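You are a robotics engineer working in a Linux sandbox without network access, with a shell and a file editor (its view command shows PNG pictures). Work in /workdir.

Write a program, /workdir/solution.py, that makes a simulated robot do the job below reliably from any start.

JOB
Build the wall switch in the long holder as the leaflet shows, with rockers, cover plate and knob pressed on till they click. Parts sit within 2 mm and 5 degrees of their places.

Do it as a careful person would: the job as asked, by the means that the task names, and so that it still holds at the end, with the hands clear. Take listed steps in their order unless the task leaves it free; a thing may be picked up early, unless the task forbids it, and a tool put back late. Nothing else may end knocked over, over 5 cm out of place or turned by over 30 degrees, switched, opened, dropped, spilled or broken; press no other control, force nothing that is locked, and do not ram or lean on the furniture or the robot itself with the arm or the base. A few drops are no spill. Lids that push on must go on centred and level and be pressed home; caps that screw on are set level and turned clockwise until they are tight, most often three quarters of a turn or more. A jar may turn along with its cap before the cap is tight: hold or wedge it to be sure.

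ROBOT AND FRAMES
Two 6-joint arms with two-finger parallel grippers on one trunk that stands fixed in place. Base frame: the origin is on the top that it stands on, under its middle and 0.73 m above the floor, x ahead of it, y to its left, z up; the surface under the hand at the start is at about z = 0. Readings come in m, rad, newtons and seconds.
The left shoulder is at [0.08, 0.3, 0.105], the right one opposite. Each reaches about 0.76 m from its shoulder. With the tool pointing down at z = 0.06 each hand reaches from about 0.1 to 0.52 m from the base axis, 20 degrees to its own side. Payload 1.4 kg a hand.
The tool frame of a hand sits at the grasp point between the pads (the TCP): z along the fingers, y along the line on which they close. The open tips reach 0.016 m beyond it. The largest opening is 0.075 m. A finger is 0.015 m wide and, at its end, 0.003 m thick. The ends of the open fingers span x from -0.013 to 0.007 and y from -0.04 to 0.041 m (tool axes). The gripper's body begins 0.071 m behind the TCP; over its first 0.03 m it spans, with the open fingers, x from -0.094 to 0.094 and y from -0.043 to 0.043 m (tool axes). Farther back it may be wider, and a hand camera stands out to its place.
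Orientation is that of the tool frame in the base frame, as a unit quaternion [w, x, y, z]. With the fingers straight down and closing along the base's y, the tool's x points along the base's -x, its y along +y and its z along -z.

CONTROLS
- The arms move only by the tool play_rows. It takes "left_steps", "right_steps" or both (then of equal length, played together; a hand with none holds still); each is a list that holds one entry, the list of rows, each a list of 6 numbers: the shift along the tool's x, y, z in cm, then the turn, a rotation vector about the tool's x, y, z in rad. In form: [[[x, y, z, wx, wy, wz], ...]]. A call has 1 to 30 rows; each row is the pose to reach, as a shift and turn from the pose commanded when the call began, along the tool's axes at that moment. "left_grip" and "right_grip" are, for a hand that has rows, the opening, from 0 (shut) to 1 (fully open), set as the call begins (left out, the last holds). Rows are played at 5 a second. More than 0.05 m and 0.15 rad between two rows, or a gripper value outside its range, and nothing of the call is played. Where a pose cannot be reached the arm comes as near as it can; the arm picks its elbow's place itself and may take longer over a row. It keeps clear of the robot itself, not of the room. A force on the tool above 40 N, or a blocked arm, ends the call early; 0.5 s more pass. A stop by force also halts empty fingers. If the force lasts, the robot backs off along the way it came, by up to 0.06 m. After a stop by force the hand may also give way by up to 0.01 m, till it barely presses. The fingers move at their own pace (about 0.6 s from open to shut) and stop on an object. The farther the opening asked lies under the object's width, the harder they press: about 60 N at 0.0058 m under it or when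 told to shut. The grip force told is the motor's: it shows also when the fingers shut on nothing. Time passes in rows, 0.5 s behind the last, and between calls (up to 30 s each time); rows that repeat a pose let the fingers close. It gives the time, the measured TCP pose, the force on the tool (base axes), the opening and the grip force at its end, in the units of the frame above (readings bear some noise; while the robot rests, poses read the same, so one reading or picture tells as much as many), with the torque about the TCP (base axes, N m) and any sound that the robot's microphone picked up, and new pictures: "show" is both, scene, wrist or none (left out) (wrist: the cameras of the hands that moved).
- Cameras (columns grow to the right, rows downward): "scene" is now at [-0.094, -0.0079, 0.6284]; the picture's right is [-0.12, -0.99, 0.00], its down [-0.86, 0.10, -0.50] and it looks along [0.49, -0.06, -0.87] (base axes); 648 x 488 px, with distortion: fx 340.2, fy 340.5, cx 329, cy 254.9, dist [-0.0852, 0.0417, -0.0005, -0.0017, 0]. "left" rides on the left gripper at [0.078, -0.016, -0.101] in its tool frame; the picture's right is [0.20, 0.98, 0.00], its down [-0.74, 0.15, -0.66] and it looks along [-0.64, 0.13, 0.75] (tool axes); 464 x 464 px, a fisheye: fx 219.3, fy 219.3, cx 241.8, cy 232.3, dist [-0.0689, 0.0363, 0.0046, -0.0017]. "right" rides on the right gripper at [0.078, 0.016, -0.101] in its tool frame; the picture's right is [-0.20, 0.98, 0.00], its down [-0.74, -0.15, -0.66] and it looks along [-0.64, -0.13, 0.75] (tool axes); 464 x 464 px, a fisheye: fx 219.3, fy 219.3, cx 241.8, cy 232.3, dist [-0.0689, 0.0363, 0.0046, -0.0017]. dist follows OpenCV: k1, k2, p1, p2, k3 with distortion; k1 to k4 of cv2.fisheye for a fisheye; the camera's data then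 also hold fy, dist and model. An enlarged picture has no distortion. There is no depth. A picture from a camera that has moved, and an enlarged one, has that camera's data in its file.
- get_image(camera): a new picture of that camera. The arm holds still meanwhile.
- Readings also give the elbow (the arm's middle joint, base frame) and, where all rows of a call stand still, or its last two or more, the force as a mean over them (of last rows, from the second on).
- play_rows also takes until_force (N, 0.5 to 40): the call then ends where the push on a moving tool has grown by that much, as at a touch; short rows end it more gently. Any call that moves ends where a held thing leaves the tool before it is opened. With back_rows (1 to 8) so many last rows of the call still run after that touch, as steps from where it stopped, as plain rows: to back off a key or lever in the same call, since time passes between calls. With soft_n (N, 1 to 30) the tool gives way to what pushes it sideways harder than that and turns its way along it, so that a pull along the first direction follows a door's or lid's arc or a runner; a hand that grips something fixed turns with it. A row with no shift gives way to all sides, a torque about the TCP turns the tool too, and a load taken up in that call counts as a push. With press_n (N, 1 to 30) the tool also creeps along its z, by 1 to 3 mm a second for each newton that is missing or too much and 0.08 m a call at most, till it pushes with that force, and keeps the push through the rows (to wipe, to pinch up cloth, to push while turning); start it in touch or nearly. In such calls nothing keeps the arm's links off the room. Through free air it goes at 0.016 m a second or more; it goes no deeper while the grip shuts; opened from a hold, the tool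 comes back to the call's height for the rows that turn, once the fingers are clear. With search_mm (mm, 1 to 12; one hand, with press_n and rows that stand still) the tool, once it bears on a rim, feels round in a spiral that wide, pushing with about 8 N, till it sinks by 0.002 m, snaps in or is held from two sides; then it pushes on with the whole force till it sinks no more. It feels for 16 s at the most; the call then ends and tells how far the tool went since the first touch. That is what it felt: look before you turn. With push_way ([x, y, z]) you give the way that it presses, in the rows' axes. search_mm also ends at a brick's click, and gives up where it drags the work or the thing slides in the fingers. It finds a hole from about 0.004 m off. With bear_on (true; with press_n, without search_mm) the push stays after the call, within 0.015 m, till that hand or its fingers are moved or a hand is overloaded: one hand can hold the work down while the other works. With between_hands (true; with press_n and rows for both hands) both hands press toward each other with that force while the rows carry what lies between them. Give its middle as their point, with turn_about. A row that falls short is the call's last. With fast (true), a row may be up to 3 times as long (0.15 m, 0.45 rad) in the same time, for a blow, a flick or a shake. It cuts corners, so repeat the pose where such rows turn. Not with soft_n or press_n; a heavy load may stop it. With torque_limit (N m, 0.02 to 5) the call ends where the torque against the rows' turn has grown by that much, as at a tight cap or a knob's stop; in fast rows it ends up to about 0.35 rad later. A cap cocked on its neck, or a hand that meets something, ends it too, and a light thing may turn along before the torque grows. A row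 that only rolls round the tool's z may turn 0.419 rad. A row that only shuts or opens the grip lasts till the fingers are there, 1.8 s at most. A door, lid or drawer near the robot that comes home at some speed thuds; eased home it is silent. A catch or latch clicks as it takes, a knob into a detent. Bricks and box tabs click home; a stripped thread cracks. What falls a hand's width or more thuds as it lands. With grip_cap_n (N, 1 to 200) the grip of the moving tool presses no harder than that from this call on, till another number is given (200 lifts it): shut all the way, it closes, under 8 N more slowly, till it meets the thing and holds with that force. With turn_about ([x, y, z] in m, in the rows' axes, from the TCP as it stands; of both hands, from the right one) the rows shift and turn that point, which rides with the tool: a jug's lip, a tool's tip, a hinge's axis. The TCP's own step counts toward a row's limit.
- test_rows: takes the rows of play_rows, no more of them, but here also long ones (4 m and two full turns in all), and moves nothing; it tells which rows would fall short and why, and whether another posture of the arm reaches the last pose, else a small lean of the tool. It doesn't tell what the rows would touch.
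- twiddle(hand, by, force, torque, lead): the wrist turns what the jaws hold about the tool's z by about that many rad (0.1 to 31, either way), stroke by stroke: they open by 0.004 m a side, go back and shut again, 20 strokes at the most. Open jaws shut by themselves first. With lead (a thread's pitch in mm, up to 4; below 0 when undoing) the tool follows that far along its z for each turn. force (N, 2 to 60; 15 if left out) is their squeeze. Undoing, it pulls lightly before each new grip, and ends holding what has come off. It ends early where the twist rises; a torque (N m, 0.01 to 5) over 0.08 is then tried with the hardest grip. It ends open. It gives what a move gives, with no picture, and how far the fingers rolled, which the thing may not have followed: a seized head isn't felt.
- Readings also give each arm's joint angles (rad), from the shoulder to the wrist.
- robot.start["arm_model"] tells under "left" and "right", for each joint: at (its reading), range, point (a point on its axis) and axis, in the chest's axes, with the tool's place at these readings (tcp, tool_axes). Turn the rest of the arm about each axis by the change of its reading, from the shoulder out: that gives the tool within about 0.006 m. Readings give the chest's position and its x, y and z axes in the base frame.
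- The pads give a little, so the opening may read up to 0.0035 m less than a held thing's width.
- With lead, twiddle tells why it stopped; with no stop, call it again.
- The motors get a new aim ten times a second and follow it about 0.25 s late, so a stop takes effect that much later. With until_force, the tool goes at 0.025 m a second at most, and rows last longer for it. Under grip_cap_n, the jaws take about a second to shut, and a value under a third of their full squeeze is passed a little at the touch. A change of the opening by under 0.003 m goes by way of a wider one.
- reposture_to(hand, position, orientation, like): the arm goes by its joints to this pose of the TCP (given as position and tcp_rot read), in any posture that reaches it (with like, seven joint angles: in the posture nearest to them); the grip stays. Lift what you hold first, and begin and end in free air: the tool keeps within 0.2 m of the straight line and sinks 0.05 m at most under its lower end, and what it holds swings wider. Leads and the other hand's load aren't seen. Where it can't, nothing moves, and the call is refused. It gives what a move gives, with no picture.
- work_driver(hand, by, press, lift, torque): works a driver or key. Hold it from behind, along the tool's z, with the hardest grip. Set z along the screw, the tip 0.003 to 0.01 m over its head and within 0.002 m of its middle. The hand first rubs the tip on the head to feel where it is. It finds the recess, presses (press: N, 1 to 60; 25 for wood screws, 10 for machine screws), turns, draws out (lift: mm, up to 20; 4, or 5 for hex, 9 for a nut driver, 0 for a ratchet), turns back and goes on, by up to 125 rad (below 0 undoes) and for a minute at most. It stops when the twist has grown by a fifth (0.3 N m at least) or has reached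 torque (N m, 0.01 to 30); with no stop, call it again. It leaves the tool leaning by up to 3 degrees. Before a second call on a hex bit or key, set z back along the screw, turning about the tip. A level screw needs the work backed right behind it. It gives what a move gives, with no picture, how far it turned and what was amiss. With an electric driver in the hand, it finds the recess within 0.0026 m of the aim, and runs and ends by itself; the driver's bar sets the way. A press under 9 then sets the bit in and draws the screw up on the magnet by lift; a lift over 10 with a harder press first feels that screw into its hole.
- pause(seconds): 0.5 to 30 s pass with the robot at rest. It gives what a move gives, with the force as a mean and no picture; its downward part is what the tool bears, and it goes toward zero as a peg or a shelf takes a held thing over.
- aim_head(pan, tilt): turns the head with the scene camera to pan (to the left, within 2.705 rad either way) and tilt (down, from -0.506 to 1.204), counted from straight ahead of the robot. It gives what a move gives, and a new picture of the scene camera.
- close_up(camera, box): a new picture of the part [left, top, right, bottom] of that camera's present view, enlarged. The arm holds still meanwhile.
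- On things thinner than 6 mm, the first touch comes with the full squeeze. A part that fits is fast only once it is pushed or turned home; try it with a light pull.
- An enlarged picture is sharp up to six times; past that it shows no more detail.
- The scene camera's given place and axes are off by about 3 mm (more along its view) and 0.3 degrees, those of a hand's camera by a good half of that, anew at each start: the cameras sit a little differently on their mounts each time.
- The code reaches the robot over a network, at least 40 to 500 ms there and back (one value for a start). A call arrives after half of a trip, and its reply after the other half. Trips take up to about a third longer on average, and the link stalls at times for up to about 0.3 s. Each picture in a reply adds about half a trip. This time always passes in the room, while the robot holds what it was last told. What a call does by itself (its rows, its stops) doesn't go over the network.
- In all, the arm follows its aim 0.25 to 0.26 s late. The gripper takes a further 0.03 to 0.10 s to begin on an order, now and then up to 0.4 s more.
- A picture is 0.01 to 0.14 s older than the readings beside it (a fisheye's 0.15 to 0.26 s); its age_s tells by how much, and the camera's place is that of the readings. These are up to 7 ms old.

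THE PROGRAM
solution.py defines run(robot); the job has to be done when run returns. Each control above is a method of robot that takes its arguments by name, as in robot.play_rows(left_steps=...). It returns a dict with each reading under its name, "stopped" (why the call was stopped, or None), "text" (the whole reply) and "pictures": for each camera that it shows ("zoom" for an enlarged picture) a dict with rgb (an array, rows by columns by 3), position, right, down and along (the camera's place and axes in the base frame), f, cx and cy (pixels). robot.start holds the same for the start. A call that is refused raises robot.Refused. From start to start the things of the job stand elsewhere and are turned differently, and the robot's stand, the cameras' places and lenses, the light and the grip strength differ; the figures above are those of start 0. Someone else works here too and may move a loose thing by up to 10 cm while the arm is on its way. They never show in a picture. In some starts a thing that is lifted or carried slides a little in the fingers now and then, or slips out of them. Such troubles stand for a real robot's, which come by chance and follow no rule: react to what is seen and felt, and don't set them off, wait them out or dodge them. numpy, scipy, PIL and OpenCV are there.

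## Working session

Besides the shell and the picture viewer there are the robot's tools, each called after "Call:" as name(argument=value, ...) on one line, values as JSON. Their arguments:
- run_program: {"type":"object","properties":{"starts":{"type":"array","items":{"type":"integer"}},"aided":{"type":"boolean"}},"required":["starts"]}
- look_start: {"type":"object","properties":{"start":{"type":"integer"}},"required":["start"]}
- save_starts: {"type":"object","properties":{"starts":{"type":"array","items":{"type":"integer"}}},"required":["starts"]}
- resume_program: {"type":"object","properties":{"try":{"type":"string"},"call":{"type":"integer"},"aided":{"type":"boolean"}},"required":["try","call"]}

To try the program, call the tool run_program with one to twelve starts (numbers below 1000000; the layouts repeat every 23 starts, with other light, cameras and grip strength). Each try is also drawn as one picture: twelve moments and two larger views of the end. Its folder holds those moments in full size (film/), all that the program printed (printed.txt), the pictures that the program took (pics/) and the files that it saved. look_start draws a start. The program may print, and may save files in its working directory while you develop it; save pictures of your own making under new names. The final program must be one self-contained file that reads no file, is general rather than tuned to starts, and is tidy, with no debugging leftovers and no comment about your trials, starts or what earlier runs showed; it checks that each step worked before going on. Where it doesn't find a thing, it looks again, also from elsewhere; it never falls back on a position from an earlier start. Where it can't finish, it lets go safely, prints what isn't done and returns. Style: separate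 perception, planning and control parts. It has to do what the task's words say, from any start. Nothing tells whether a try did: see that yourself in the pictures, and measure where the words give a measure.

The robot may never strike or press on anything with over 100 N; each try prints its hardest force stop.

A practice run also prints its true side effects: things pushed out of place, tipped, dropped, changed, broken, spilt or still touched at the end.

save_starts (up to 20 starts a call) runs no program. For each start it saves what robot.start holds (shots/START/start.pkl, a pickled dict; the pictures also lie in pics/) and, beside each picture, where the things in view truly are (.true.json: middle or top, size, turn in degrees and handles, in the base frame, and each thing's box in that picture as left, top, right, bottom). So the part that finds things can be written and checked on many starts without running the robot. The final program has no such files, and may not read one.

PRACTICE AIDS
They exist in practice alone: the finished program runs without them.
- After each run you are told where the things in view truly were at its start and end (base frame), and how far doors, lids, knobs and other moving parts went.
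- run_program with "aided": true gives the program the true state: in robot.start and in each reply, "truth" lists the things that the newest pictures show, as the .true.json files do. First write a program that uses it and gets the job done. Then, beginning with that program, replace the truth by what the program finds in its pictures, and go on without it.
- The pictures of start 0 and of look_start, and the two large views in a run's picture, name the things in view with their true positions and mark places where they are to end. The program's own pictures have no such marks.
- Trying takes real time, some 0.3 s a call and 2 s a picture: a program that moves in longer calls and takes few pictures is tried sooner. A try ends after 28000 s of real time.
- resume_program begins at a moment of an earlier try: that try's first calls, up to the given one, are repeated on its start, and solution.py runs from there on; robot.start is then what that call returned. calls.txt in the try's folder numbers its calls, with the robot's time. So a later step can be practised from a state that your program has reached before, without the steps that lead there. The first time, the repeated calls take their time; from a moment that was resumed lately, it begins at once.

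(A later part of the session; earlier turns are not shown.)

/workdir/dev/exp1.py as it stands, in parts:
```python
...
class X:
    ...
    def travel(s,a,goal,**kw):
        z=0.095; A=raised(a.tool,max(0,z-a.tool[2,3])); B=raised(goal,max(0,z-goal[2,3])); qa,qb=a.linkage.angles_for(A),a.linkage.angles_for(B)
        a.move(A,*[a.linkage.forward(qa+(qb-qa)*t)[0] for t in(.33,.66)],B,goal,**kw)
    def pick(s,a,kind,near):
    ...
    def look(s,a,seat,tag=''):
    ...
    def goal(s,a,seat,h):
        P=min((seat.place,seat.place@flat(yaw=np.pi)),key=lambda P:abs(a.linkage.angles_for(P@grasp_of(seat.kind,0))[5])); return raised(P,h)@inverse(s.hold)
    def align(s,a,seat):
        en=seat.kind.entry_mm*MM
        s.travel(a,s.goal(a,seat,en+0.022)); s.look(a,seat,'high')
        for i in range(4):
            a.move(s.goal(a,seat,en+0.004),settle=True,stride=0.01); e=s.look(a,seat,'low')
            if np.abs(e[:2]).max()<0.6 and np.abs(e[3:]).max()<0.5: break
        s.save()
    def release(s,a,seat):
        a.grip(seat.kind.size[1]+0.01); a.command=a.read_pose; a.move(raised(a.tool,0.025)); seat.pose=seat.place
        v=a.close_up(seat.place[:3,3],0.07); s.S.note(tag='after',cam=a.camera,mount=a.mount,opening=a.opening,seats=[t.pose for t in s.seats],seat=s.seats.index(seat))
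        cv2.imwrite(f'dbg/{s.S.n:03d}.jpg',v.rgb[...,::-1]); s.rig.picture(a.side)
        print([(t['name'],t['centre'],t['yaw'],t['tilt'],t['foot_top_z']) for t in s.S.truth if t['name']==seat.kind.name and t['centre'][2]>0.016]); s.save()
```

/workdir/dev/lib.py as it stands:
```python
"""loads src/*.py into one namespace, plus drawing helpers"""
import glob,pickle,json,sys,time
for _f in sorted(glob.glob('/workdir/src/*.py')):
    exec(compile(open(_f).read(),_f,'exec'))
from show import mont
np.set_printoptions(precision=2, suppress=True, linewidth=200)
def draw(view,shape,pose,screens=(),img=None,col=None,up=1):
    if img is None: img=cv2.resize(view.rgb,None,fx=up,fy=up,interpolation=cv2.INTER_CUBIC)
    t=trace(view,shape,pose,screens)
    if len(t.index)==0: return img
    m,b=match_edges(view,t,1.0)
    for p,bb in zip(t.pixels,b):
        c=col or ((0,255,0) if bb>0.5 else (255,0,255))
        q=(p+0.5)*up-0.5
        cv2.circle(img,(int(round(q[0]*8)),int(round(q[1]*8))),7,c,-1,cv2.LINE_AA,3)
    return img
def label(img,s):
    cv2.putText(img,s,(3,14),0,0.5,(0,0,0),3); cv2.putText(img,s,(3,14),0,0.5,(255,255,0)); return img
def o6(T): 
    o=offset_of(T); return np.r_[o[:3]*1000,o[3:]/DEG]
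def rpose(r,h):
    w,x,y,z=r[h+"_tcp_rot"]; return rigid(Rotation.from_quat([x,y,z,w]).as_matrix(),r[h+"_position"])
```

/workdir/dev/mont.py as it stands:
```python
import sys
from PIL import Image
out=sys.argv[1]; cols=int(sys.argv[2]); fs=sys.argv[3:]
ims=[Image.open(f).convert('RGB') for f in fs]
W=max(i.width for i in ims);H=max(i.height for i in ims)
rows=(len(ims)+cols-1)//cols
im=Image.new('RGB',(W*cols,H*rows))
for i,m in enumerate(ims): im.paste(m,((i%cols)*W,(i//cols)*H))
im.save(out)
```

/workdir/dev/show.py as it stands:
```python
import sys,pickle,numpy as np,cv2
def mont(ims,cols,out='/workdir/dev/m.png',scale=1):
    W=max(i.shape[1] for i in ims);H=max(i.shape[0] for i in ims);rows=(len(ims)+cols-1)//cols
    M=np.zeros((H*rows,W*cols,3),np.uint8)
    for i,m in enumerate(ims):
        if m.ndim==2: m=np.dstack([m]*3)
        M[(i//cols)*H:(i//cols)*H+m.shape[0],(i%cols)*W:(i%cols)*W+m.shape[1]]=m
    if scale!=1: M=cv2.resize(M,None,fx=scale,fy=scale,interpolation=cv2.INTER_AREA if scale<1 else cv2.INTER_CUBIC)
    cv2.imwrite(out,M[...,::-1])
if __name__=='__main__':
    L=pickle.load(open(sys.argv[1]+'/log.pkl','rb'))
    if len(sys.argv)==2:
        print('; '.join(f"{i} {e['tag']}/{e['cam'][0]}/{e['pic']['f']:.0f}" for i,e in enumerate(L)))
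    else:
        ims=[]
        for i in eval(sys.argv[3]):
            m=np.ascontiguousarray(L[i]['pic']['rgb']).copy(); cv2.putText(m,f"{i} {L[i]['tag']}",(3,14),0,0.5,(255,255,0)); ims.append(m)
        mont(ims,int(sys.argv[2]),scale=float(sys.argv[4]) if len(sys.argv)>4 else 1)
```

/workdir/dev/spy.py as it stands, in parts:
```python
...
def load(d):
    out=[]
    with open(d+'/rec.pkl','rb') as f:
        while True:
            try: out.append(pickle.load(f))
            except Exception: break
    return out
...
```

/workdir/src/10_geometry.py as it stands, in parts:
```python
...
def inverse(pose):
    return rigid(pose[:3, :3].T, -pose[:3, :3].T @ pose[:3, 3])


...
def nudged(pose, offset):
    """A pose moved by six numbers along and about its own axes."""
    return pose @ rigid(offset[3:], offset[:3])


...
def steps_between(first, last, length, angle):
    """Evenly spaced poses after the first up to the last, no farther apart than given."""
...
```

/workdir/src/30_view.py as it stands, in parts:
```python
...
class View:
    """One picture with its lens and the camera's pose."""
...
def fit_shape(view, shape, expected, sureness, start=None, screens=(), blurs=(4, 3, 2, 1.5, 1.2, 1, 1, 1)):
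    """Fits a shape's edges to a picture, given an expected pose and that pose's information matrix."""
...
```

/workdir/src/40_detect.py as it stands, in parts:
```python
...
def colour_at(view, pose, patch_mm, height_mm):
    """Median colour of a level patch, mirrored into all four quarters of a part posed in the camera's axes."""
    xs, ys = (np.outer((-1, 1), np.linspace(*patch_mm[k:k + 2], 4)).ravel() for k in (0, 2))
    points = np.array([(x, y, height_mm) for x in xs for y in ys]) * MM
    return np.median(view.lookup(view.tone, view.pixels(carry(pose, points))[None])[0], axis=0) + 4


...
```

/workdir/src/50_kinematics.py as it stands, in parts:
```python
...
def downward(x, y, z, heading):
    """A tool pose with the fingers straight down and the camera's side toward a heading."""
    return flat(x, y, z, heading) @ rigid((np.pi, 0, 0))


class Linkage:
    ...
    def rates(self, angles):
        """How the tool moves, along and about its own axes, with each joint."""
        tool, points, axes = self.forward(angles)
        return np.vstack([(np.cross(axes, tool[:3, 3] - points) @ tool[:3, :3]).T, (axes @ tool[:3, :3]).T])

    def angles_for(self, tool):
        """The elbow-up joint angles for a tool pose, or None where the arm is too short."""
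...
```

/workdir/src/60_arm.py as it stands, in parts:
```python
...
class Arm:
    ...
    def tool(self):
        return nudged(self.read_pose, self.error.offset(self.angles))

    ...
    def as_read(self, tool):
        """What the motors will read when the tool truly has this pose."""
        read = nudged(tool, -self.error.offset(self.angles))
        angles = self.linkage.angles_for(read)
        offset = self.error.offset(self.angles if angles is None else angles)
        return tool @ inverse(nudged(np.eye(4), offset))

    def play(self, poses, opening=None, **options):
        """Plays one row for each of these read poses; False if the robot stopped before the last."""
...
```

```bash
cd /workdir && cat > dev/t4.py <<'EOF'
from lib import *
for s in (1,4):
    L=pickle.load(open(f'/workdir/runs/010_start{s}/fr.pkl','rb'))
    T=[l.split() for l in open(f'/workdir/runs/010_start{s}/calls.txt')]
    print(s)
    for i in range(0,len(L)-14,2):
        a,b=L[i],L[i+1]
        print(a[0],o6(inverse(a[2])@a[3]).round(1),np.array(a[5]),'|',o6(inverse(b[2])@b[3]).round(1),np.array(b[5]))
EOF
python dev/t4.py; head -12 runs/010_start1/calls.txt | cut -c1-200;  head -12 runs/010_start4/calls.txt | cut -c1-200
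```

```text
1
A [ 4.3  6.7 -1.   0.1  0.2 -2. ] [-3.3  2.5 -1.8] | [ 2.   0.2 -0.3  0.2  0.5  0.2] [-2.3 -1.3 -0.4]
A [ 7.8  4.4 -3.2  0.   0.6 -1.8] [ 3.2 -1.4 -0.2] | [11.5  5.6 -4.5  1.   1.7  0.2] [ 0.6 -0.6 -1.9]
A [ 8.9  3.3 -4.  -0.6  0.7 -2.3] [-3.   1.4 -0.5] | [12.8  6.7 -6.2  1.7  1.6  0.6] [-0.4  1.   0.6]
A [10.2  2.9 -3.8 -0.4  1.1 -2.5] [-2.3  1.4 -0.8] | [13.2  6.9 -7.   1.8  1.8  0.6] [-2.  -1.5 -1.3]
A [10.6  2.3 -2.8 -0.3  1.  -2.3] [-3.7  2.3 -1.9] | [12.8  7.3 -6.6  1.5  1.5  0.5] [-0.9 -0.2 -0.2]
A [ 9.   3.6 -4.  -0.6  0.9 -2.3] [ 2.  -1.5  1.4] | [13.6  7.  -6.3  1.6  2.   0.5] [-2.3 -1.7 -0.7]
A [ 9.2  4.4 -3.2 -0.6  1.  -2.5] [ 1.8 -1.1  0.4] | [12.1  6.8 -6.7  1.4  1.9  0.6] [0.5 2.4 1. ]
B [ 9.7  4.  -3.3 -0.4  1.  -2.6] [-1.7  0.4 -0.2] | [13.3  7.8 -6.5  1.8  2.1  0.7] [-2.2 -1.2 -1.1]
B [10.5  3.5 -3.4 -0.5  1.1 -2.3] [-2.5  1.3 -0.7] | [12.6  7.1 -6.4  1.4  1.8  0.8] [-2.3 -1.3 -1.5]
B [ 9.7  3.8 -4.1 -0.4  1.2 -2.3] [-1.5  0.8 -1.3] | [12.   7.4 -6.1  1.4  2.   0.9] [-2.2 -1.6 -1.2]
B [10.5  3.3 -2.9 -0.3  1.  -2.4] [-2.5  1.7 -1.7] | [12.   6.8 -6.7  1.4  1.7  0.5] [-2.1 -1.6 -1.3]
B [10.   3.5 -3.7 -0.3  1.  -2.4] [-2.6  1.8 -1.7] | [12.9  7.1 -6.8  1.5  2.1  0.5] [-2.5 -0.9 -0.5]
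B [ 9.2  3.7 -3.3 -0.4  0.8 -2.5] [-2.1  0.6 -1.4] | [12.7  6.6 -6.7  1.4  2.1  0.5] [-2.3 -1.  -1. ]
B [ 9.3  3.4 -3.7 -0.7  1.1 -2.4] [-1.8  1.8  0.5] | [12.1  7.4 -6.5  1.6  1.8  0.7] [-2.4 -1.5 -1.3]
D [ 9.3  3.  -3.7 -0.2  1.  -2.1] [-4.2  1.9 -1.6] | [12.7  7.3 -6.9  1.4  1.9  0.8] [-2.7 -2.4 -1.3]
D [ 9.6  3.1 -3.4 -0.5  1.  -2.3] [-2.4  1.4 -1.5] | [12.2  7.9 -5.6  1.5  1.8  0.4] [-2.4 -2.3 -0.8]
D [10.1  3.2 -3.3 -0.7  0.9 -2.2] [-2.8  1.8 -1. ] | [11.9  6.8 -6.6  1.4  1.8  0.7] [-1.1 -0.9 -0.1]
D [ 9.5  4.1 -3.5 -0.7  1.  -2.5] [-2.6  0.9 -0.9] | [12.   5.7 -6.7  1.6  1.8  0.9] [-3.1 -1.6 -0.9]
D [ 9.4  4.2 -3.1 -0.3  0.9 -2.4] [-3.   1.7 -1.7] | [11.7  7.1 -6.5  1.4  1.9  0.6] [-0.9 -0.9 -0.4]
D [10.6  2.9 -3.8 -0.5  0.9 -2.4] [-0.1  0.   0.4] | [12.   6.8 -6.4  1.3  2.   0.5] [-3.  -1.3  0.5]
D [10.5  2.5 -3.6 -0.6  1.1 -1.8] [ 0.  -0.2  0.1] | [ 20.6  12.7 -11.6   2.4   3.2   0.7] [2.4 2.8 0.4]
C [ 9.3  1.8 -2.8 -0.6  1.1 -1.5] [ 0.9 -0.3  0. ] | [ 23.7  14.7 -11.7   2.5   3.4   0.7] [-1.7 -1.3 -1. ]
C [ 8.7  2.1 -3.5 -0.1  1.1 -1.6] [ 0.3  0.7 -0.2] | [ 23.4  13.2 -12.4   2.6   3.1   1.2] [1.7 1.2 0.4]
C [ 9.7  1.9 -2.8 -0.4  1.2 -1.6] [ 2.5 -1.2  1.2] | [ 22.7  13.9 -12.5   2.6   3.2   0.8] [2.5 1.7 0.6]
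C [ 8.5  1.  -3.2 -0.4  1.2 -1.5] [-1.6  1.3 -1.1] | [ 21.7  13.3 -12.3   2.6   3.4   0.9] [1.9 0.8 0.8]
C [ 9.7  0.9 -3.  -0.6  1.2 -1.7] [-2.   1.3 -0.3] | [ 22.6  14.2 -12.9   2.7   3.4   0.9] [-0.3 -0.2 -0.4]
C [ 9.2  0.9 -4.1 -0.2  1.2 -1.6] [-1.4  0.5 -0.7] | [ 22.2  13.6 -12.4   2.6   3.4   0.6] [-0.7 -0.7 -0.3]
C [ 9.8  2.  -2.8 -0.3  1.  -1.6] [ 2.1 -2.4  0.7] | [ 23.4  12.5 -12.5   2.6   3.2   0.8] [-1.2 -1.  -1.5]
4
A [ 5.6  6.3 -0.2 -0.2  0.3 -2.1] [-2.2  1.8 -0.9] | [ 2.2  0.3 -1.3  0.2  0.2  0.2] [-2.4 -1.5 -1.9]
A [ 7.9  3.9 -1.6 -0.   0.7 -1.9] [ 3.4 -2.1  0.9] | [11.2  6.5 -5.9  1.3  1.5  0.1] [1.8 0.6 0.1]
A [10.8  3.6 -3.8 -0.7  1.1 -2.4] [-2.6  1.8 -1.4] | [13.2  6.9 -7.3  1.6  1.8  0.6] [-0.8  0.7 -0.5]
A [10.7  3.9 -3.6 -0.7  1.  -2.2] [-0.2 -0.2 -0.7] | [13.1  6.6 -6.3  1.8  1.9  0.7] [-2.3 -1.9 -1.5]
A [ 9.7  3.4 -4.7 -0.5  1.3 -2.3] [-2.5  0.8 -1.9] | [12.7  6.1 -5.9  1.5  1.9  1. ] [-2.9 -1.5 -1.4]
A [16.2 -1.1 -8.2 -1.3  1.8 -2.2] [ 2.8 -1.7  0.4] | [ 21.2  12.1 -11.7   2.2   3.    0.7] [ 0.4 -0.8 -0.4]
A [ 19.3  -2.2 -10.6  -1.6   2.6  -2.6] [-2.3  1.5 -0.8] | [ 23.1  12.8 -12.5   2.9   3.3   1.1] [1.2 1.7 0.4]
B [19.3 -1.5 -9.5 -1.7  2.3 -2.7] [-2.6  1.4 -0.3] | [ 23.8  13.  -14.2   2.9   3.4   1.3] [-0.6 -0.9  0.3]
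B [19.8 -0.9 -9.1 -1.5  2.3 -2.7] [-1.9  0.1 -0.9] | [ 23.4  14.  -13.6   2.9   3.4   1.1] [-2.3 -2.2 -1.3]
B [18.2 -1.6 -9.9 -1.7  2.2 -2.7] [-0.2  0.2  0.3] | [ 24.   13.3 -13.1   2.9   3.6   1.1] [0.9 0.1 1.3]
B [19.8 -1.7 -9.5 -1.9  2.5 -2.6] [-0.9  0.8 -0.7] | [ 23.7  12.8 -12.7   3.    3.8   1.2] [-2.9 -1.1 -1.8]
B [19.9 -0.6 -8.4 -1.6  2.5 -2.8] [-1.9  1.9 -0.8] | [ 22.8  14.2 -13.5   2.9   3.3   1.4] [-1.8 -1.7 -1.6]
B [19.8 -1.  -9.2 -1.8  2.7 -2.8] [-1.9  0.6 -1.1] | [ 23.3  13.2 -13.2   3.2   3.6   1.1] [-2.5 -0.5 -0.9]
B [19.4 -1.8 -8.8 -1.6  2.4 -2.7] [-1.5  1.2 -0.5] | [ 24.4  13.3 -13.5   3.1   3.5   1.2] [-2.   0.  -1.8]
D [19.5 -1.3 -8.2 -1.6  2.2 -2.6] [ 0.5 -1.   1.8] | [ 24.2  13.9 -12.6   3.1   3.5   1.2] [-1.4 -2.2 -1.5]
D [19.2 -1.7 -8.  -1.7  2.1 -2.7] [-2.4  1.6 -1.2] | [ 24.   13.9 -13.2   2.7   3.5   1.3] [-2.2 -1.9 -1. ]
D [ 26.   -6.5 -11.2  -2.    3.2  -2.6] [ 1.2  0.2 -0.8] | [ 32.2  20.3 -18.4   3.8   4.8   1.5] [ 2.   1.3 -0.7]
D [ 28.8  -9.7 -16.   -2.6   3.4  -2.8] [ 3.1 -1.5  2.1] | [ 43.7  27.8 -25.5   5.    6.4   1.6] [2.5 1.7 1.8]
D [ 37.2 -15.  -21.3  -3.6   5.1  -3.2] [ 1.1  0.  -0.3] | [ 48.1  32.7 -25.8   5.6   7.    2.4] [2.4 2.4 0.3]
D [ 39.7 -16.9 -21.7  -3.8   5.3  -3.5] [ 2.5 -1.4 -0.3] | [ 50.   33.  -27.9   5.9   6.7   2.2] [2.5 1.8 1.3]
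D [ 39.7 -17.3 -21.4  -3.9   5.5  -2.9] [ 2.  -2.2 -0.2] | [ 53.7  37.8 -28.7   6.5   7.1   2.6] [1.6 3.  0.5]
C [ 44.5 -20.6 -25.   -4.4   6.1  -3. ] [ 2.8 -1.4  1.3] | [ 55.3  37.1 -27.7   6.2   7.4   2.6] [3.4 1.1 1.8]
C [ 44.2 -19.  -24.2  -4.9   5.5  -3.3] [ 1.2  0.1 -1.4] | [ 56.5  37.8 -27.3   6.7   7.4   2.3] [2.5 2.5 1.9]
C [ 45.6 -21.8 -26.3  -5.    6.1  -3.3] [ 2.8 -2.1  1.2] | [ 58.6  37.8 -25.5   7.2   7.4   1.9] [1.7 2.4 1.8]
C [ 47.5 -21.7 -26.6  -5.2   6.4  -3.5] [-0.5 -0.1  0. ] | [ 57.6  37.7 -26.5   7.    7.4   2.2] [1.4 0.8 1.5]
C [ 47.7 -21.6 -26.5  -5.2   6.3  -3.4] [ 1.1 -1.8  0.6] | [ 58.1  36.9 -26.7   7.2   7.3   2.4] [-0.2  0.5  0.5]
C [ 47.4 -21.8 -26.9  -5.7   6.2  -3.2] [-0.2  0.7  0.3] | [ 62.3  40.5 -25.3   7.3   7.    2.6] [-1.8 -2.6 -1.9]
C [ 44.9 -18.3 -26.   -5.5   6.   -3.6] [-0.8  0.7 -0.4] | [ 69.   43.6 -29.2   8.1   8.2   2.6] [1.5 1.4 1.1]
1 2.2 s play_rows
2 3.7 s play_rows
3 4.5 s play_rows
4 6.0 s play_rows
5 7.6 s play_rows
6 9.2 s play_rows
7 10.7 s play_rows
8 12.4 s play_rows
9 14.6 s play_rows
10 16.8 s play_rows
11 18.9 s play_rows
12 21.1 s play_rows
1 2.4 s play_rows
2 4.4 s play_rows
3 5.5 s play_rows
4 7.5 s play_rows
5 9.5 s play_rows
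6 11.5 s play_rows
7 12.7 s play_rows
8 14.7 s play_rows
9 17.2 s play_rows
10 19.8 s play_rows
11 22.4 s play_rows
12 25.0 s play_rows
```

```bash
cd /workdir && sed -i 's/SHAKE = (.*/SHAKE = (0.02, -0.018, 0.016, -0.014, 0.012, -0.010, 0.008, -0.006, 0.004, -0.002, 0)/' src/60_arm.py && cat > solution.py <<'EOF'
import sys; sys.path.insert(0,'/workdir/dev')
from exp1 import *
def run(robot):
    x=X(robot,'/workdir/runs/009_start0/state80.pkl')
    L,R=x.arms['left'],x.arms['right']
    R.command=R.read_pose; x.travel(R,downward(0.33,-0.3,0.11,np.pi)); R.command=R.read_pose
    a=R; G=a.command
    for k in range(6):
        a.play([nudged(G,a.linkage.rates(a.linkage.angles_for(G))@np.array([.7,-1,.7,1,1,1])*t) for t in (.03,.03,0,0)])
    for h,i,near in (('left',12,(.4,.06)),('right',13,(.2,-.17))):
        a=x.arms[h]; seat=x.seats[i]; print('==',seat.kind.name)
        if h=='right' and L.tool[1,3]<0.2: x.travel(L,downward(0.35,0.33,0.12,np.pi))
        x.pick(a,seat.kind,near); x.align(a,seat); en=seat.kind.entry_mm*MM
        g=a.as_read(x.goal(a,seat,en-0.003)); a.play(steps_between(a.command,g,0.0015,0.1)+[g]); x.look(a,seat,'down')
        for f in (2,4,10,20):
            a.play([a.command]*10,press_n=f); x.look(a,seat,f'press{f}')
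        x.release(a,seat); a.command=a.read_pose
EOF
grep -c . runs/009_start0/calls.txt; tail -2 runs/009_start0/calls.txt
```

```text
134
133 221.7 s close_up
134 222.1 s get_image
```

Call:
resume_program(try="009_start0", call=134, aided=true)

```text
start 0: the program ran to its end; ended at 325 s after 64 calls; force stops 0; side effects: none; picture: runs/011_start0/film.png
truly, at the start (base frame, m): switch frame middle [0.132, 0.119, 0.006], turned -91.0 degrees; switch body middle [0.206, -0.08, 0.01], turned -129.0 degrees; contact slider middle [0.205, -0.167, 0.006], turned 99.0 degrees; switch body middle [0.237, 0.099, 0.01], turned 144.0 degrees; contact slider middle [0.431, -0.345, 0.006], turned 171.0 degrees; switch body middle [0.148, -0.259, 0.01], turned -5.0 degrees; contact slider middle [0.422, -0.102, 0.006], turned -59.0 degrees; dimmer module middle [0.408, 0.064, 0.015], turned 163.0 degrees; red rocker middle [0.323, -0.252, 0.006], turned 119.0 degrees; white rocker middle [0.399, -0.242, 0.006], turned 116.0 degrees; white rocker middle [0.211, -0.345, 0.006], turned 20.0 degrees; cover plate middle [0.363, 0.182, 0.004], turned 81.0 degrees; dimmer knob middle [0.332, -0.178, 0.008], turned 77.0 degrees; contact deck middle [0.37, -0.47, 0.008], turned -85.0 degrees; contact deck middle [0.465, -0.47, 0.008], turned -96.0 degrees; contact deck middle [0.275, -0.47, 0.008], turned -93.0 degrees
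truly, at the end (base frame, m): switch frame middle [0.315, -0.005, 0.017], turned -90.0 degrees; switch body middle [0.206, -0.08, 0.01], turned -129.0 degrees; switch body middle [0.314, 0.032, 0.024], turned 90.0 degrees; switch body middle [0.148, -0.259, 0.01], turned -5.0 degrees; contact slider middle [0.422, -0.102, 0.006], turned -59.0 degrees; dimmer module middle [0.315, -0.043, 0.029], turned 90.0 degrees; red rocker middle [0.314, 0.032, 0.039], turned -89.0 degrees; white rocker middle [0.399, -0.242, 0.006], turned 116.0 degrees; cover plate middle [0.315, -0.005, 0.027], turned 90.0 degrees; dimmer knob middle [0.315, -0.043, 0.042], turned 167.0 degrees; wall switch leaflet middle [0.615, -0.084, 0.133], turned -92.0 degrees; contact deck middle [0.275, -0.47, 0.008], turned -93.0 degrees; contact deck middle [0.37, -0.47, 0.008], turned -85.0 degrees
 -0.5   0.94 -0.23  0.02] jump [-0.54 -0.18 -0.06] Fz 0.4
 low 23 sup 0.96 0.98 part [ 0.54  0.58 26.95 -0.15 -0.18 -0.18] hold [ 2.01 -0.08 -0.56  0.96 -0.23  0.  ] jump [ 0.06  0.38 -0.05] Fz 0.4
STATE 23 261.3
 down 25 sup 0.96 0.96 part [-1.03 -0.29 19.14 -0.02 -0.11  0.03] hold [ 2.01 -0.09 -0.58  0.8  -0.23  0.06] jump [0.06 0.13 0.05] Fz 0.3
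 press2 27 sup 0.90 0.95 part [-1.29 -0.27 11.59  0.1  -0.08  0.03] hold [ 2.11 -0.07 -0.33  0.65 -0.41  0.15] jump [-0.03  0.14  0.06] Fz -0.7
     # 28 heard: snap
 press4 29 sup 0.78 0.89 part [-0.5   0.05  0.83 -0.35  0.17  0.22] hold [ 2.35  0.06 -0.    0.49 -0.71  0.21] jump [-0.09  1.16 -1.31] Fz 7.7
 press10 31 sup 0.78 0.90 part [-0.47  0.09  0.81 -0.41  0.31  0.21] hold [ 2.33  0.06  0.02  0.44 -0.79  0.21] jump [-0.16 -0.19 -0.5 ] Fz 11.5
 press20 33 sup 0.75 0.92 part [-0.59  0.05  0.88 -0.35  0.26  0.21] hold [ 2.44  0.08  0.12  0.53 -1.11  0.19] jump [-0.02  0.36 -1.25] Fz 18.9
[('cover plate', [0.315, -0.005, 0.027], 90.0, 0, [0.023, 0.031])]
STATE 37 282.1
== dimmer knob
 look 40 0.87 err [-2.49  3.    0.77 -0.54 -1.81  1.13] off [  1.5   -3.33 -24.75   0.35  -1.01  -0.72]
 look 42 0.90 err [-3.04  2.87  0.76 -0.58 -2.17  0.97] off [-0.24 -2.82 -6.81  0.44 -0.68 -0.84]
 at grasp 44 0.90 [ 0.12 -1.55  1.04  0.35 -0.36 -0.17]
 width 0.0193 59.6 hold [-0.18 -1.23  1.33 -0.44 -0.34  0.07]
STATE 46 295.9
 high 48 sup 0.90 0.84 part [-2.66  0.13 32.67  1.22  0.3  -0.87] hold [ 0.7  -0.39  2.15 -0.16  0.21  0.06] jump [-1.32  1.04 -0.22] Fz 1.6
 low 50 sup 0.91 0.85 part [-0.58  0.02 11.23  0.21  0.33 -0.04] hold [ 0.55 -0.48  2.1  -0.42  0.61  0.06] jump [ 0.2  -0.17  0.37] Fz 1.3
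STATE 50 304.0
 down 52 sup 0.93 0.93 part [ 0.28 -0.05  7.49  0.06  0.27 -0.07] hold [ 0.53 -0.49  1.99 -0.52  0.5   0.07] jump [-0.02  0.21 -0.25] Fz 0.3
     # 53 heard: snap
 press2 54 sup 0.92 0.93 part [ 0.73 -0.37  1.65  0.15  0.26 -0.1 ] hold [ 0.65 -0.52  2.2  -0.53  0.58  0.06] jump [-0.09  0.26 -0.11] Fz 4.4
 press4 56 sup 0.93 0.91 part [ 0.76 -0.4   1.64  0.04  0.29 -0.1 ] hold [ 0.68 -0.54  2.17 -0.62  0.51  0.07] jump [ 0.29 -0.24 -0.21] Fz 5.1
 press10 58 sup 0.92 0.89 part [ 1.03 -0.45  1.71  0.12  0.08 -0.09] hold [ 0.66 -0.54  2.2  -0.62  0.57  0.06] jump [-0.65  0.59 -0.63] Fz 12.3
 press20 60 sup 0.93 0.86 part [ 1.36 -0.39  1.55 -0.16 -0.23  0.15] hold [ 0.58 -0.58  2.23 -0.96  0.4   0.07] jump [-0.45 -0.03 -1.32] Fz 20.1
[('dimmer knob', [0.315, -0.043, 0.042], 167.0, 0, [0.034, 0.049])]
STATE 64 323.6
```

```bash
cd /workdir; d=$(ls -d runs/* | tail -1); echo $d; cut -c1-200 $d/printed.txt | head -24
```

```text
runs/011_start0
== cover plate
 look 9 0.96 err [-1.24  0.97 -0.64 -0.52  0.58  0.12] off [ -2.71   2.34 -25.56  -0.38  -0.65  -0.3 ]
 look 11 0.98 err [-1.62  0.84 -0.84 -0.58  0.46  0.15] off [-2.2  -0.08 -8.46 -0.48 -0.36  0.01]
 at grasp 13 0.97 [-1.82 -0.7  -1.25  0.31 -0.13  0.1 ]
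 width 0.0592 60.0 hold [ 1.87 -0.21 -0.85 -0.06 -0.19  0.1 ]
STATE 15 246.6
 high 17 sup 0.93 0.99 part [-2.56  2.   42.05  0.35  0.8  -1.05] hold [ 1.95 -0.13 -0.7   0.72 -0.11 -0.03] jump [1.16 0.39 2.6 ] Fz 1.0
 low 19 sup 0.96 0.98 part [ 0.3   1.03 26.79  0.3   0.14  0.08] hold [ 2.02 -0.1  -0.55  0.94 -0.24  0.04] jump [0.46 0.74 0.28] Fz -0.8
 low 21 sup 0.96 0.97 part [-0.83  0.13 26.15  0.01 -0.14  0.22] hold [ 2.03 -0.07 -0.5   0.94 -0.23  0.02] jump [-0.54 -0.18 -0.06] Fz 0.4
 low 23 sup 0.96 0.98 part [ 0.54  0.58 26.95 -0.15 -0.18 -0.18] hold [ 2.01 -0.08 -0.56  0.96 -0.23  0.  ] jump [ 0.06  0.38 -0.05] Fz 0.4
STATE 23 261.3
 down 25 sup 0.96 0.96 part [-1.03 -0.29 19.14 -0.02 -0.11  0.03] hold [ 2.01 -0.09 -0.58  0.8  -0.23  0.06] jump [0.06 0.13 0.05] Fz 0.3
 press2 27 sup 0.90 0.95 part [-1.29 -0.27 11.59  0.1  -0.08  0.03] hold [ 2.11 -0.07 -0.33  0.65 -0.41  0.15] jump [-0.03  0.14  0.06] Fz -0.7
     # 28 heard: snap
 press4 29 sup 0.78 0.89 part [-0.5   0.05  0.83 -0.35  0.17  0.22] hold [ 2.35  0.06 -0.    0.49 -0.71  0.21] jump [-0.09  1.16 -1.31] Fz 7.7
 press10 31 sup 0.78 0.90 part [-0.47  0.09  0.81 -0.41  0.31  0.21] hold [ 2.33  0.06  0.02  0.44 -0.79  0.21] jump [-0.16 -0.19 -0.5 ] Fz 11.5
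 press20 33 sup 0.75 0.92 part [-0.59  0.05  0.88 -0.35  0.26  0.21] hold [ 2.44  0.08  0.12  0.53 -1.11  0.19] jump [-0.02  0.36 -1.25] Fz 18.9
[('cover plate', [0.315, -0.005, 0.027], 90.0, 0, [0.023, 0.031])]
STATE 37 282.1
== dimmer knob
 look 40 0.87 err [-2.49  3.    0.77 -0.54 -1.81  1.13] off [  1.5   -3.33 -24.75   0.35  -1.01  -0.72]
 look 42 0.90 err [-3.04  2.87  0.76 -0.58 -2.17  0.97] off [-0.24 -2.82 -6.81  0.44 -0.68 -0.84]
 at grasp 44 0.90 [ 0.12 -1.55  1.04  0.35 -0.36 -0.17]
 width 0.0193 59.6 hold [-0.18 -1.23  1.33 -0.44 -0.34  0.07]
```

```bash
cd /workdir/runs/011_start0/dbg; python ../../../dev/mont.py /workdir/dev/m.png 4 013.jpg 023.jpg 029.jpg 036.jpg 044.jpg 048.jpg 050.jpg 063.jpg; cut -c1-200 ../calls.log | sed -n 1,8p
```

```text
1 225.4 play_rows {'right_steps': '15x[32.85, 0.46, -4.68, 0.0, 0.02, 1.58]'} ([0.3251, -0.3019, 0.1094], [3.6, -0.2, 1.0], 0.0502, 0.0) []
2 227.0 play_rows {'right_steps': '4x[0.0, 0.0, 0.0, 0.0, 0.0, 0.0]'} ([0.3233, -0.302, 0.1095], [-0.4, 1.3, -0.2], 0.0502, 0.0) []
3 228.6 play_rows {'right_steps': '4x[0.0, 0.0, 0.0, 0.0, 0.0, 0.0]'} ([0.3243, -0.3022, 0.1088], [-2.1, 0.1, -0.7], 0.0502, 0.0) []
4 230.2 play_rows {'right_steps': '4x[0.0, 0.0, 0.0, 0.0, 0.0, 0.0]'} ([0.3243, -0.3004, 0.1092], [-2.2, 0.5, -1.4], 0.0502, 0.0) []
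5 231.8 play_rows {'right_steps': '4x[0.0, 0.0, 0.0, 0.0, 0.0, 0.0]'} ([0.3253, -0.303, 0.1091], [-2.2, 0.1, -0.7], 0.0502, 0.0) []
6 233.3 play_rows {'right_steps': '4x[0.0, 0.0, 0.0, 0.0, 0.0, 0.0]'} ([0.3265, -0.3025, 0.1097], [2.4, 0.3, 0.4], 0.0502, 0.1) []
7 234.9 play_rows {'right_steps': '4x[0.0, 0.0, 0.0, 0.0, 0.0, 0.0]'} ([0.326, -0.3018, 0.109], [-2.8, -0.3, -1.3], 0.0502, 0.1) []
8 239.5 play_rows {'left_steps': '19x[-1.06, -14.58, 8.48, 0.01, 0.01, 1.72]', 'left_grip': 1.0} ([0.3643, 0.1804, 0.0422], [0.2, -0.2, 0.9], 0.0749, 0.0) []
```

View /workdir/dev/m.png

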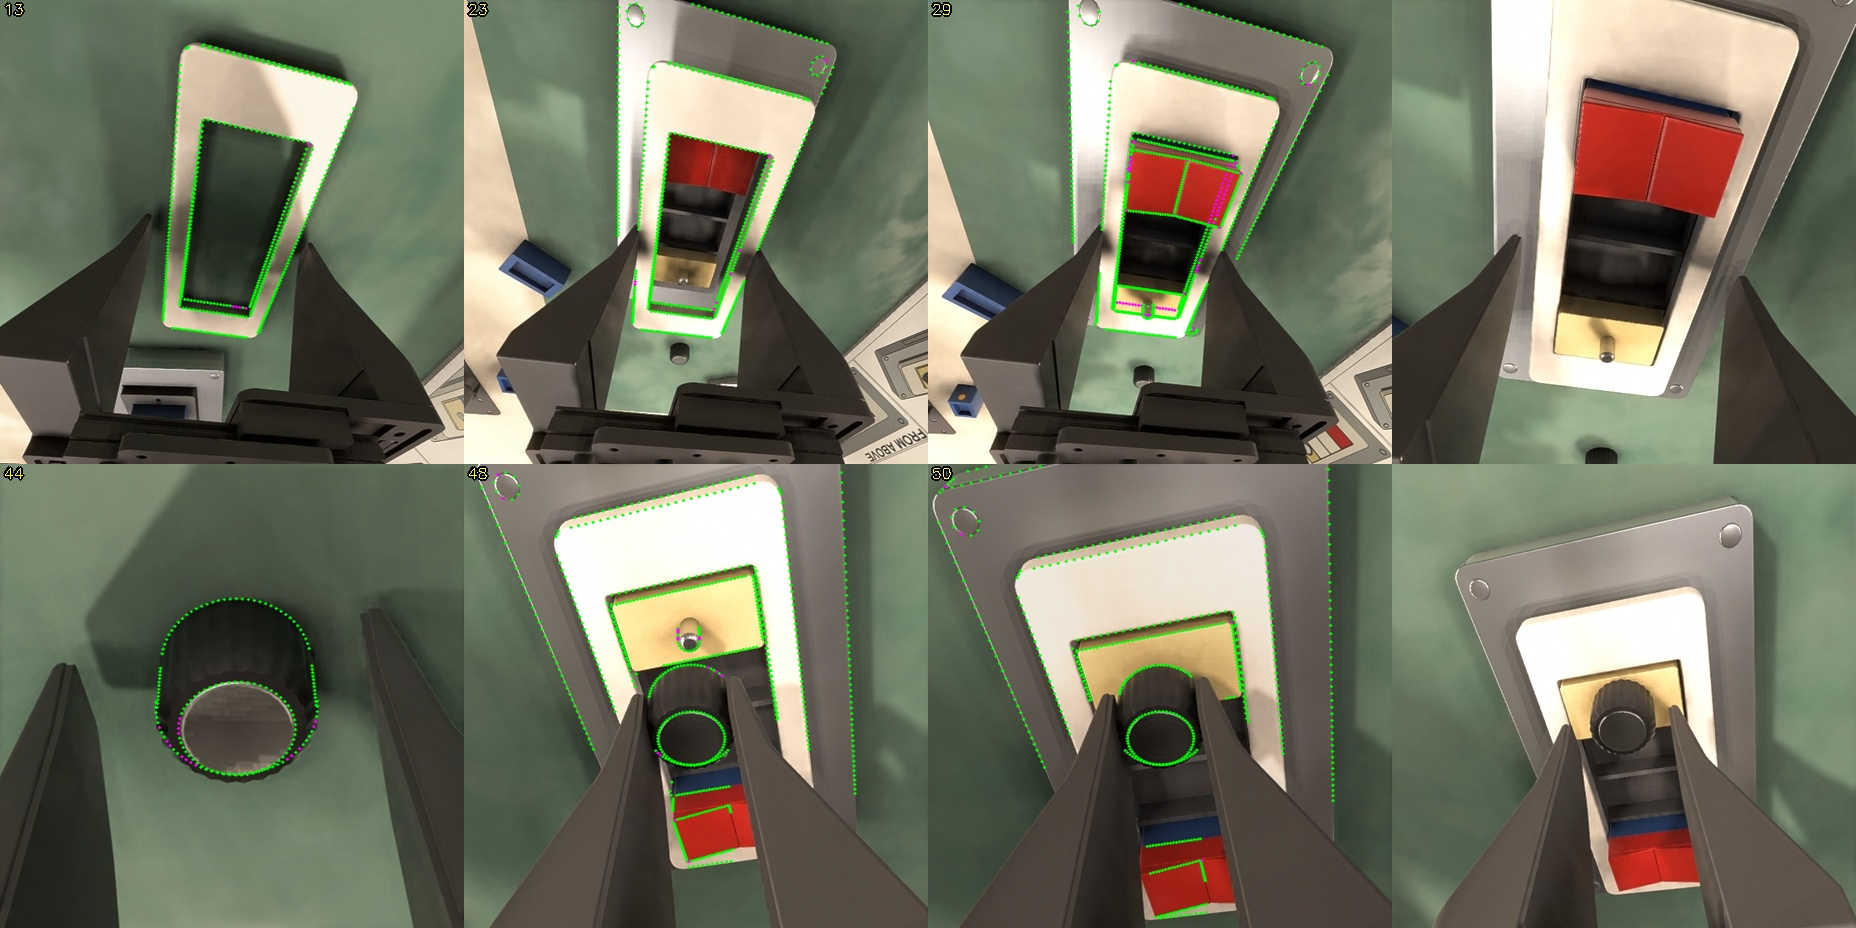

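```bash
cd /workdir && cat dev/t3.py; cat dev/calib2.py | head -40; cat > dev/t5.py <<'EOF'
from lib import *
KINDS={k.name:k for k in (FRAME,BODY,DIMMER,SLIDER,RED_ROCKER,WHITE_ROCKER,COVER,KNOB)}
lay=pickle.load(open('/workdir/dev/layouts.pkl','rb')); C={k:[] for k in KINDS}
for s in range(23):
    st=pickle.load(open(f'/workdir/shots/{s}/start.pkl','rb')); v=View(st['pictures']['scene'])
    for n,P in lay[s]['parts']:
        if n not in KINDS: continue
        k=KINDS[n]; f=fit_shape(v,k.shape,inverse(v.pose)@P,LYING,blurs=(2,2,1.5,1,1))
        if f.support>0.8: C[n].append(colour_at(v,f.pose,k.patch_mm,k.face_mm))
    if s in (0,2,12,5): print(s,st['head pan, tilt'],st['left_position'],st['left_joint angles'],st['right_position'])
for n,c in C.items():
    c=np.array(c); q=lambda x:np.percentile(x,[0,10,50,90,100]).round(2)
    print(n,len(c),'G',q(c[:,1]).round(),'r/g',q(np.log(c[:,0]/c[:,1])),'b/g',q(np.log(c[:,2]/c[:,1])))
m=st['arm_model']['left']; print(np.array(m['range']), np.array(m['point']))
EOF
python dev/t5.py
```

```text
from lib import *
NAMES={k.name:k for k in (FRAME,BODY,DIMMER,SLIDER,RED_ROCKER,WHITE_ROCKER,COVER,KNOB)}
out={};ims=[]
for s in range(23):
    st=pickle.load(open(f'/workdir/shots/{s}/start.pkl','rb')); v=View(st['pictures']['scene']); t0=time.time()
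    f=find_parts(v,[HOLDER],(0.3,0),0.4,least=0.45)
    H=f[0].pose
    if H[0,1]<0: H=H@flat(yaw=np.pi)
    e=inverse(v.pose)@H@flat(0.07,0.2)
    l=seek_shape(v,LEAFLET,e,sureness_of(.1,1e-5,1e-4,.3),0.07,variants=[(0,y,0,0,0,a*DEG) for a in range(-10,11,2) for y in(-.04,0,.04)],tries=6)
    Lf=v.pose@l.pose; th={}
    for g in glob.glob(f'/workdir/shots/{s}/pics/*.true.json'):
        for t in json.load(open(g))['things']: th[(t['name'],tuple(t['centre']))]=t
    print(s,[round(x.support,2) for x in f],o6(H)[[0,1,5]],'leaf %.2f'%l.support,'holder in leaf',o6(inverse(Lf)@H)[[0,1,5]],'decks',[ (carry(inverse(Lf),t['centre'])[:2]*1000).round().tolist() for t in th.values() if t['name']=='contact deck'][:1],'%.1fs'%(time.time()-t0))
    out[s]=dict(holder=H,leaf=Lf,parts=[(t['name'],flat(*t['centre'][:2],0,(t['yaw']+90*(t['name']=='contact slider'))*DEG)) for t in th.values() if t['name'] in NAMES])
pickle.dump(out,open('layouts.pkl','wb'))
st=pickle.load(open(f'/workdir/shots/10/start.pkl','rb')); 
U,V=np.meshgrid(np.arange(-600,1000),np.arange(400,-600,-1)); m=0
for s in (10,16):
    v=View(pickle.load(open(f'/workdir/shots/{s}/start.pkl','rb'))['pictures']['scene']); m=m+View.lookup(v.rgb,v.pixels(carry(inverse(v.pose)@out[s]['leaf'],np.dstack([U,V,0*U])*MM)))//2
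for k in range(0,1600,100): cv2.line(m,(k,0),(k,999),(90,90,90)); cv2.putText(m,str(k-600),(k,12),0,.4,(255,255,0))
for k in range(0,1000,100): cv2.line(m,(0,k),(1599,k),(90,90,90)); cv2.putText(m,str(400-k),(0,k),0,.4,(255,255,0))
for s,o in out.items():
    px=lambda p:tuple(int(a) for a in carry(inverse(o['leaf']),p)[:2]*(1000,-1000)+(600,400))
    for n,P in o['parts']: cv2.circle(m,px(P[:3,3]),3,(255,0,255) if n in('switch frame','cover plate') else (255,0,0),-1)
    for y in(.3,-.3): cv2.putText(m,str(s),px((.06,y,0)),0,.4,(0,0,255))
mont([m],1)
from calib import *
L=pickle.load(open('/workdir/runs/006_start0/log.pkl','rb')); L7=pickle.load(open('/workdir/runs/007_start0/log.pkl','rb'))
th=json.load(open('/workdir/shots/0/pics/000_scene.true.json'))['things'][:13]+[dict(name='holder',centre=[0.3185,-0.0035,0],yaw=-90.2)]
M['holder'][1].update(L=174.6,W=95,fl=12); M['rocker'][1].update(tw=22.6,tl=39.4,H=12.2,M=9.1,g=0.01); M['contact slider'][1].update(sw=6.3,sz=10.6,c=.8,b=.2)
M['dimmer knob'][1].update(L=20.6,D=20.8,D0=20.6,H=12.5,d=14.8,dz=15.3)
key=lambda n:'rocker' if 'rocker' in n else n
SH={n:f(p) for n,(f,p,_) in M.items()}
W=[]
for t,e in zip(th,L):
    v=View(e['pic']); n=key(t['name']); P=flat(*t['centre'][:2],0,(t['yaw']+M[n][2])*DEG)
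    W.append(v.pose@seek_shape(v,SH[n],inverse(v.pose)@P,sureness_of(.01,1e-5,1e-4,.1),0.01).pose)
fulls=[(i,e) for i,e in enumerate(L) if e['tag'].endswith('full')]+[(100+i,e) for i,e in enumerate(L7) if i==9]
cams={}
for rnd in range(4):
    G=Group([(SH[key(t['name'])],w,1) for t,w in zip(th,W) if t['name'] not in('dimmer knob','holder')])
    for i,e in fulls:
        v=View(e['pic']); S=sureness_of(.02,.02,.1,.1)
        if rnd==0:
            c=v.pose[:3,3]*(1,1,0); g=(rigid(np.array([1,-1.5,-1.5])*DEG,c+(.001,.004,.001)) if e['cam']=='right' else rigid(np.array([.3,-.8,-.3])*DEG,c+(.004,-.001,-.001)))@rigid(shift=-c)
            cams[i]=max((fit_shape(v,G,inverse(v.pose),S,inverse(nudged(g@v.pose,np.random.normal(0,1,6)*([.002]*3+[.015]*3))),(),(5,4,3,3,2,2,1.5,1,1)) for _ in range(4)),key=lambda f:f.support)
        cams[i]=fit_shape(v,G,inverse(v.pose),S,cams[i].pose,(),(1.5,1,1,.8,.8))
    for k,t in enumerate(th):
        A=sureness_of(.002,1e-6,1e-5,.01); b=np.zeros(6)
        for i,e in fulls:
            v=View(e['pic']); P=cams[i].pose@W[k]; tr=trace(v,SH[key(t['name'])],P)
            if len(tr.index)<10 or P[1,3]/P[2,3]>0.1 or P[2,3]>0.2: continue
            m,bel=match_edges(v,tr,1); J=sensitivity(v,P,tr); w=tr.weights*bel/4; A=A+J.T@(J*w[:,None]); b+=J.T@(w*m)
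        W[k]=nudged(W[k],np.linalg.solve(A,b))
print([round(c.support,2) for c in cams.values()])
ims=[]
for name,k,extra in (('holder',13,[12]),('dimmer knob',12,[13,14]),('rocker',8,[13,14])):
    obs=[dict(view=View(L[i+1]['pic']),exp=cams[i].pose@W[k]) for i,e in fulls if e['tag'].endswith(name+' full')]+[dict(view=View(L7[j]['pic']),exp=cams[109].pose@W[k]) for j in extra]
    if name=='holder': obs+=[dict(view=View(e['pic']),exp=cams[i].pose@W[k]) for i,e in fulls if i in(50,52,54,32,36,109)]
    for o in obs: o['S']=sureness_of(.0004,.0003,.003,.005)
    v=View(L[k]['pic']); obs.append(dict(view=v,exp=inverse(v.pose)@W[k],S=sureness_of(.003,.003,.005,.01)))
    s=calib(name,obs,())
    for o in obs: print('   %.2f'%o['fit'].support,o6(inverse(o['exp'])@o['fit'].pose))
0 [-0.12, 1.049] [0.3982, 0.2973, 0.1344] [0.005, 0.435, 0.0, 1.255, 1.449, 1.566, 0.01] [0.398, -0.2972, 0.1313]
2 [-0.169, 1.08] [0.308, 0.2972, 0.1811] [0.007, -0.365, 0.0, 1.93, 1.072, 1.567, 0.009] [0.3997, -0.2977, 0.1308]
5 [0.328, 0.834] [0.3987, 0.2974, 0.1319] [0.003, 0.435, 0.0, 1.267, 1.436, 1.566, 0.009] [0.3982, -0.2973, 0.1312]
12 [-0.532, 1.124] [0.3008, 0.2415, 0.2952] [0.178, -0.171, 0.0, 1.29, 1.518, 1.529, 0.182] [0.3983, -0.2974, 0.1309]
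switch frame 9 G [ 78.  87. 104. 123. 127.] r/g [-0.04 -0.03  0.02  0.05  0.07] b/g [-0.11 -0.1  -0.05  0.01  0.02]
switch body 1 G [78. 78. 78. 78. 78.] r/g [-0.29 -0.29 -0.29 -0.29 -0.29] b/g [0.34 0.34 0.34 0.34 0.34]
dimmer module 20 G [142. 163. 200. 239. 242.] r/g [0.04 0.05 0.07 0.12 0.14] b/g [-0.37 -0.31 -0.28 -0.22 -0.19]
contact slider 7 G [157. 165. 230. 243. 247.] r/g [-0.    0.    0.02  0.09  0.09] b/g [-0.4  -0.33 -0.27 -0.16 -0.09]
red rocker 23 G [ 40.  51.  79. 105. 131.] r/g [0.52 0.58 0.86 1.21 1.37] b/g [-0.26 -0.22 -0.1  -0.05 -0.04]
white rocker 14 G [181. 200. 226. 251. 258.] r/g [-0.    0.    0.02  0.06  0.07] b/g [-0.12 -0.09 -0.07 -0.02 -0.  ]
cover plate 17 G [147. 158. 193. 255. 258.] r/g [-0.04 -0.01  0.03  0.06  0.08] b/g [-0.15 -0.11 -0.07 -0.02  0.01]
dimmer knob 18 G [111. 119. 239. 258. 258.] r/g [-0.06 -0.02 -0.    0.02  0.04] b/g [-0.08 -0.03 -0.01 -0.    0.02]
[[-2.58  3.02]
 [-1.54  2.06]
 [ 0.    0.  ]
 [ 0.03  3.05]
 [-1.54  1.54]
 [ 0.03  3.11]
 [-2.06  2.06]] [[ 0.06  0.3  -0.04]
 [ 0.08  0.3   0.  ]
 [ 0.08  0.3   0.  ]
 [ 0.19  0.3   0.24]
 [ 0.44  0.3   0.27]
 [ 0.48  0.3   0.19]
 [ 0.44  0.3   0.16]]
```

```bash
cd /workdir && ls runs/003_start0/pics | head -20 && python - <<'EOF'
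import sys; sys.path.insert(0,'/workdir/dev')
from lib import *
import glob
fs=sorted(glob.glob('/workdir/runs/003_start0/pics/*zoom*.png'))
ims=[cv2.imread(fs[i])[...,::-1] for i in (3,4,5,7,9)]
L=pickle.load(open('/workdir/runs/006_start0/log.pkl','rb'))
ims+=[L[i]['pic']['rgb'] for i in (1,3,5)]
mont(ims,4,scale=0.7)
EOF
```

```text
000_left.json
000_left.png
000_right.json
000_right.png
000_scene.json
000_scene.png
001_zoom.json
001_zoom.png
002_zoom.json
002_zoom.png
003_zoom.json
003_zoom.png
004_zoom.json
004_zoom.png
005_zoom.json
005_zoom.png
006_zoom.json
006_zoom.png
007_zoom.json
007_zoom.png
```

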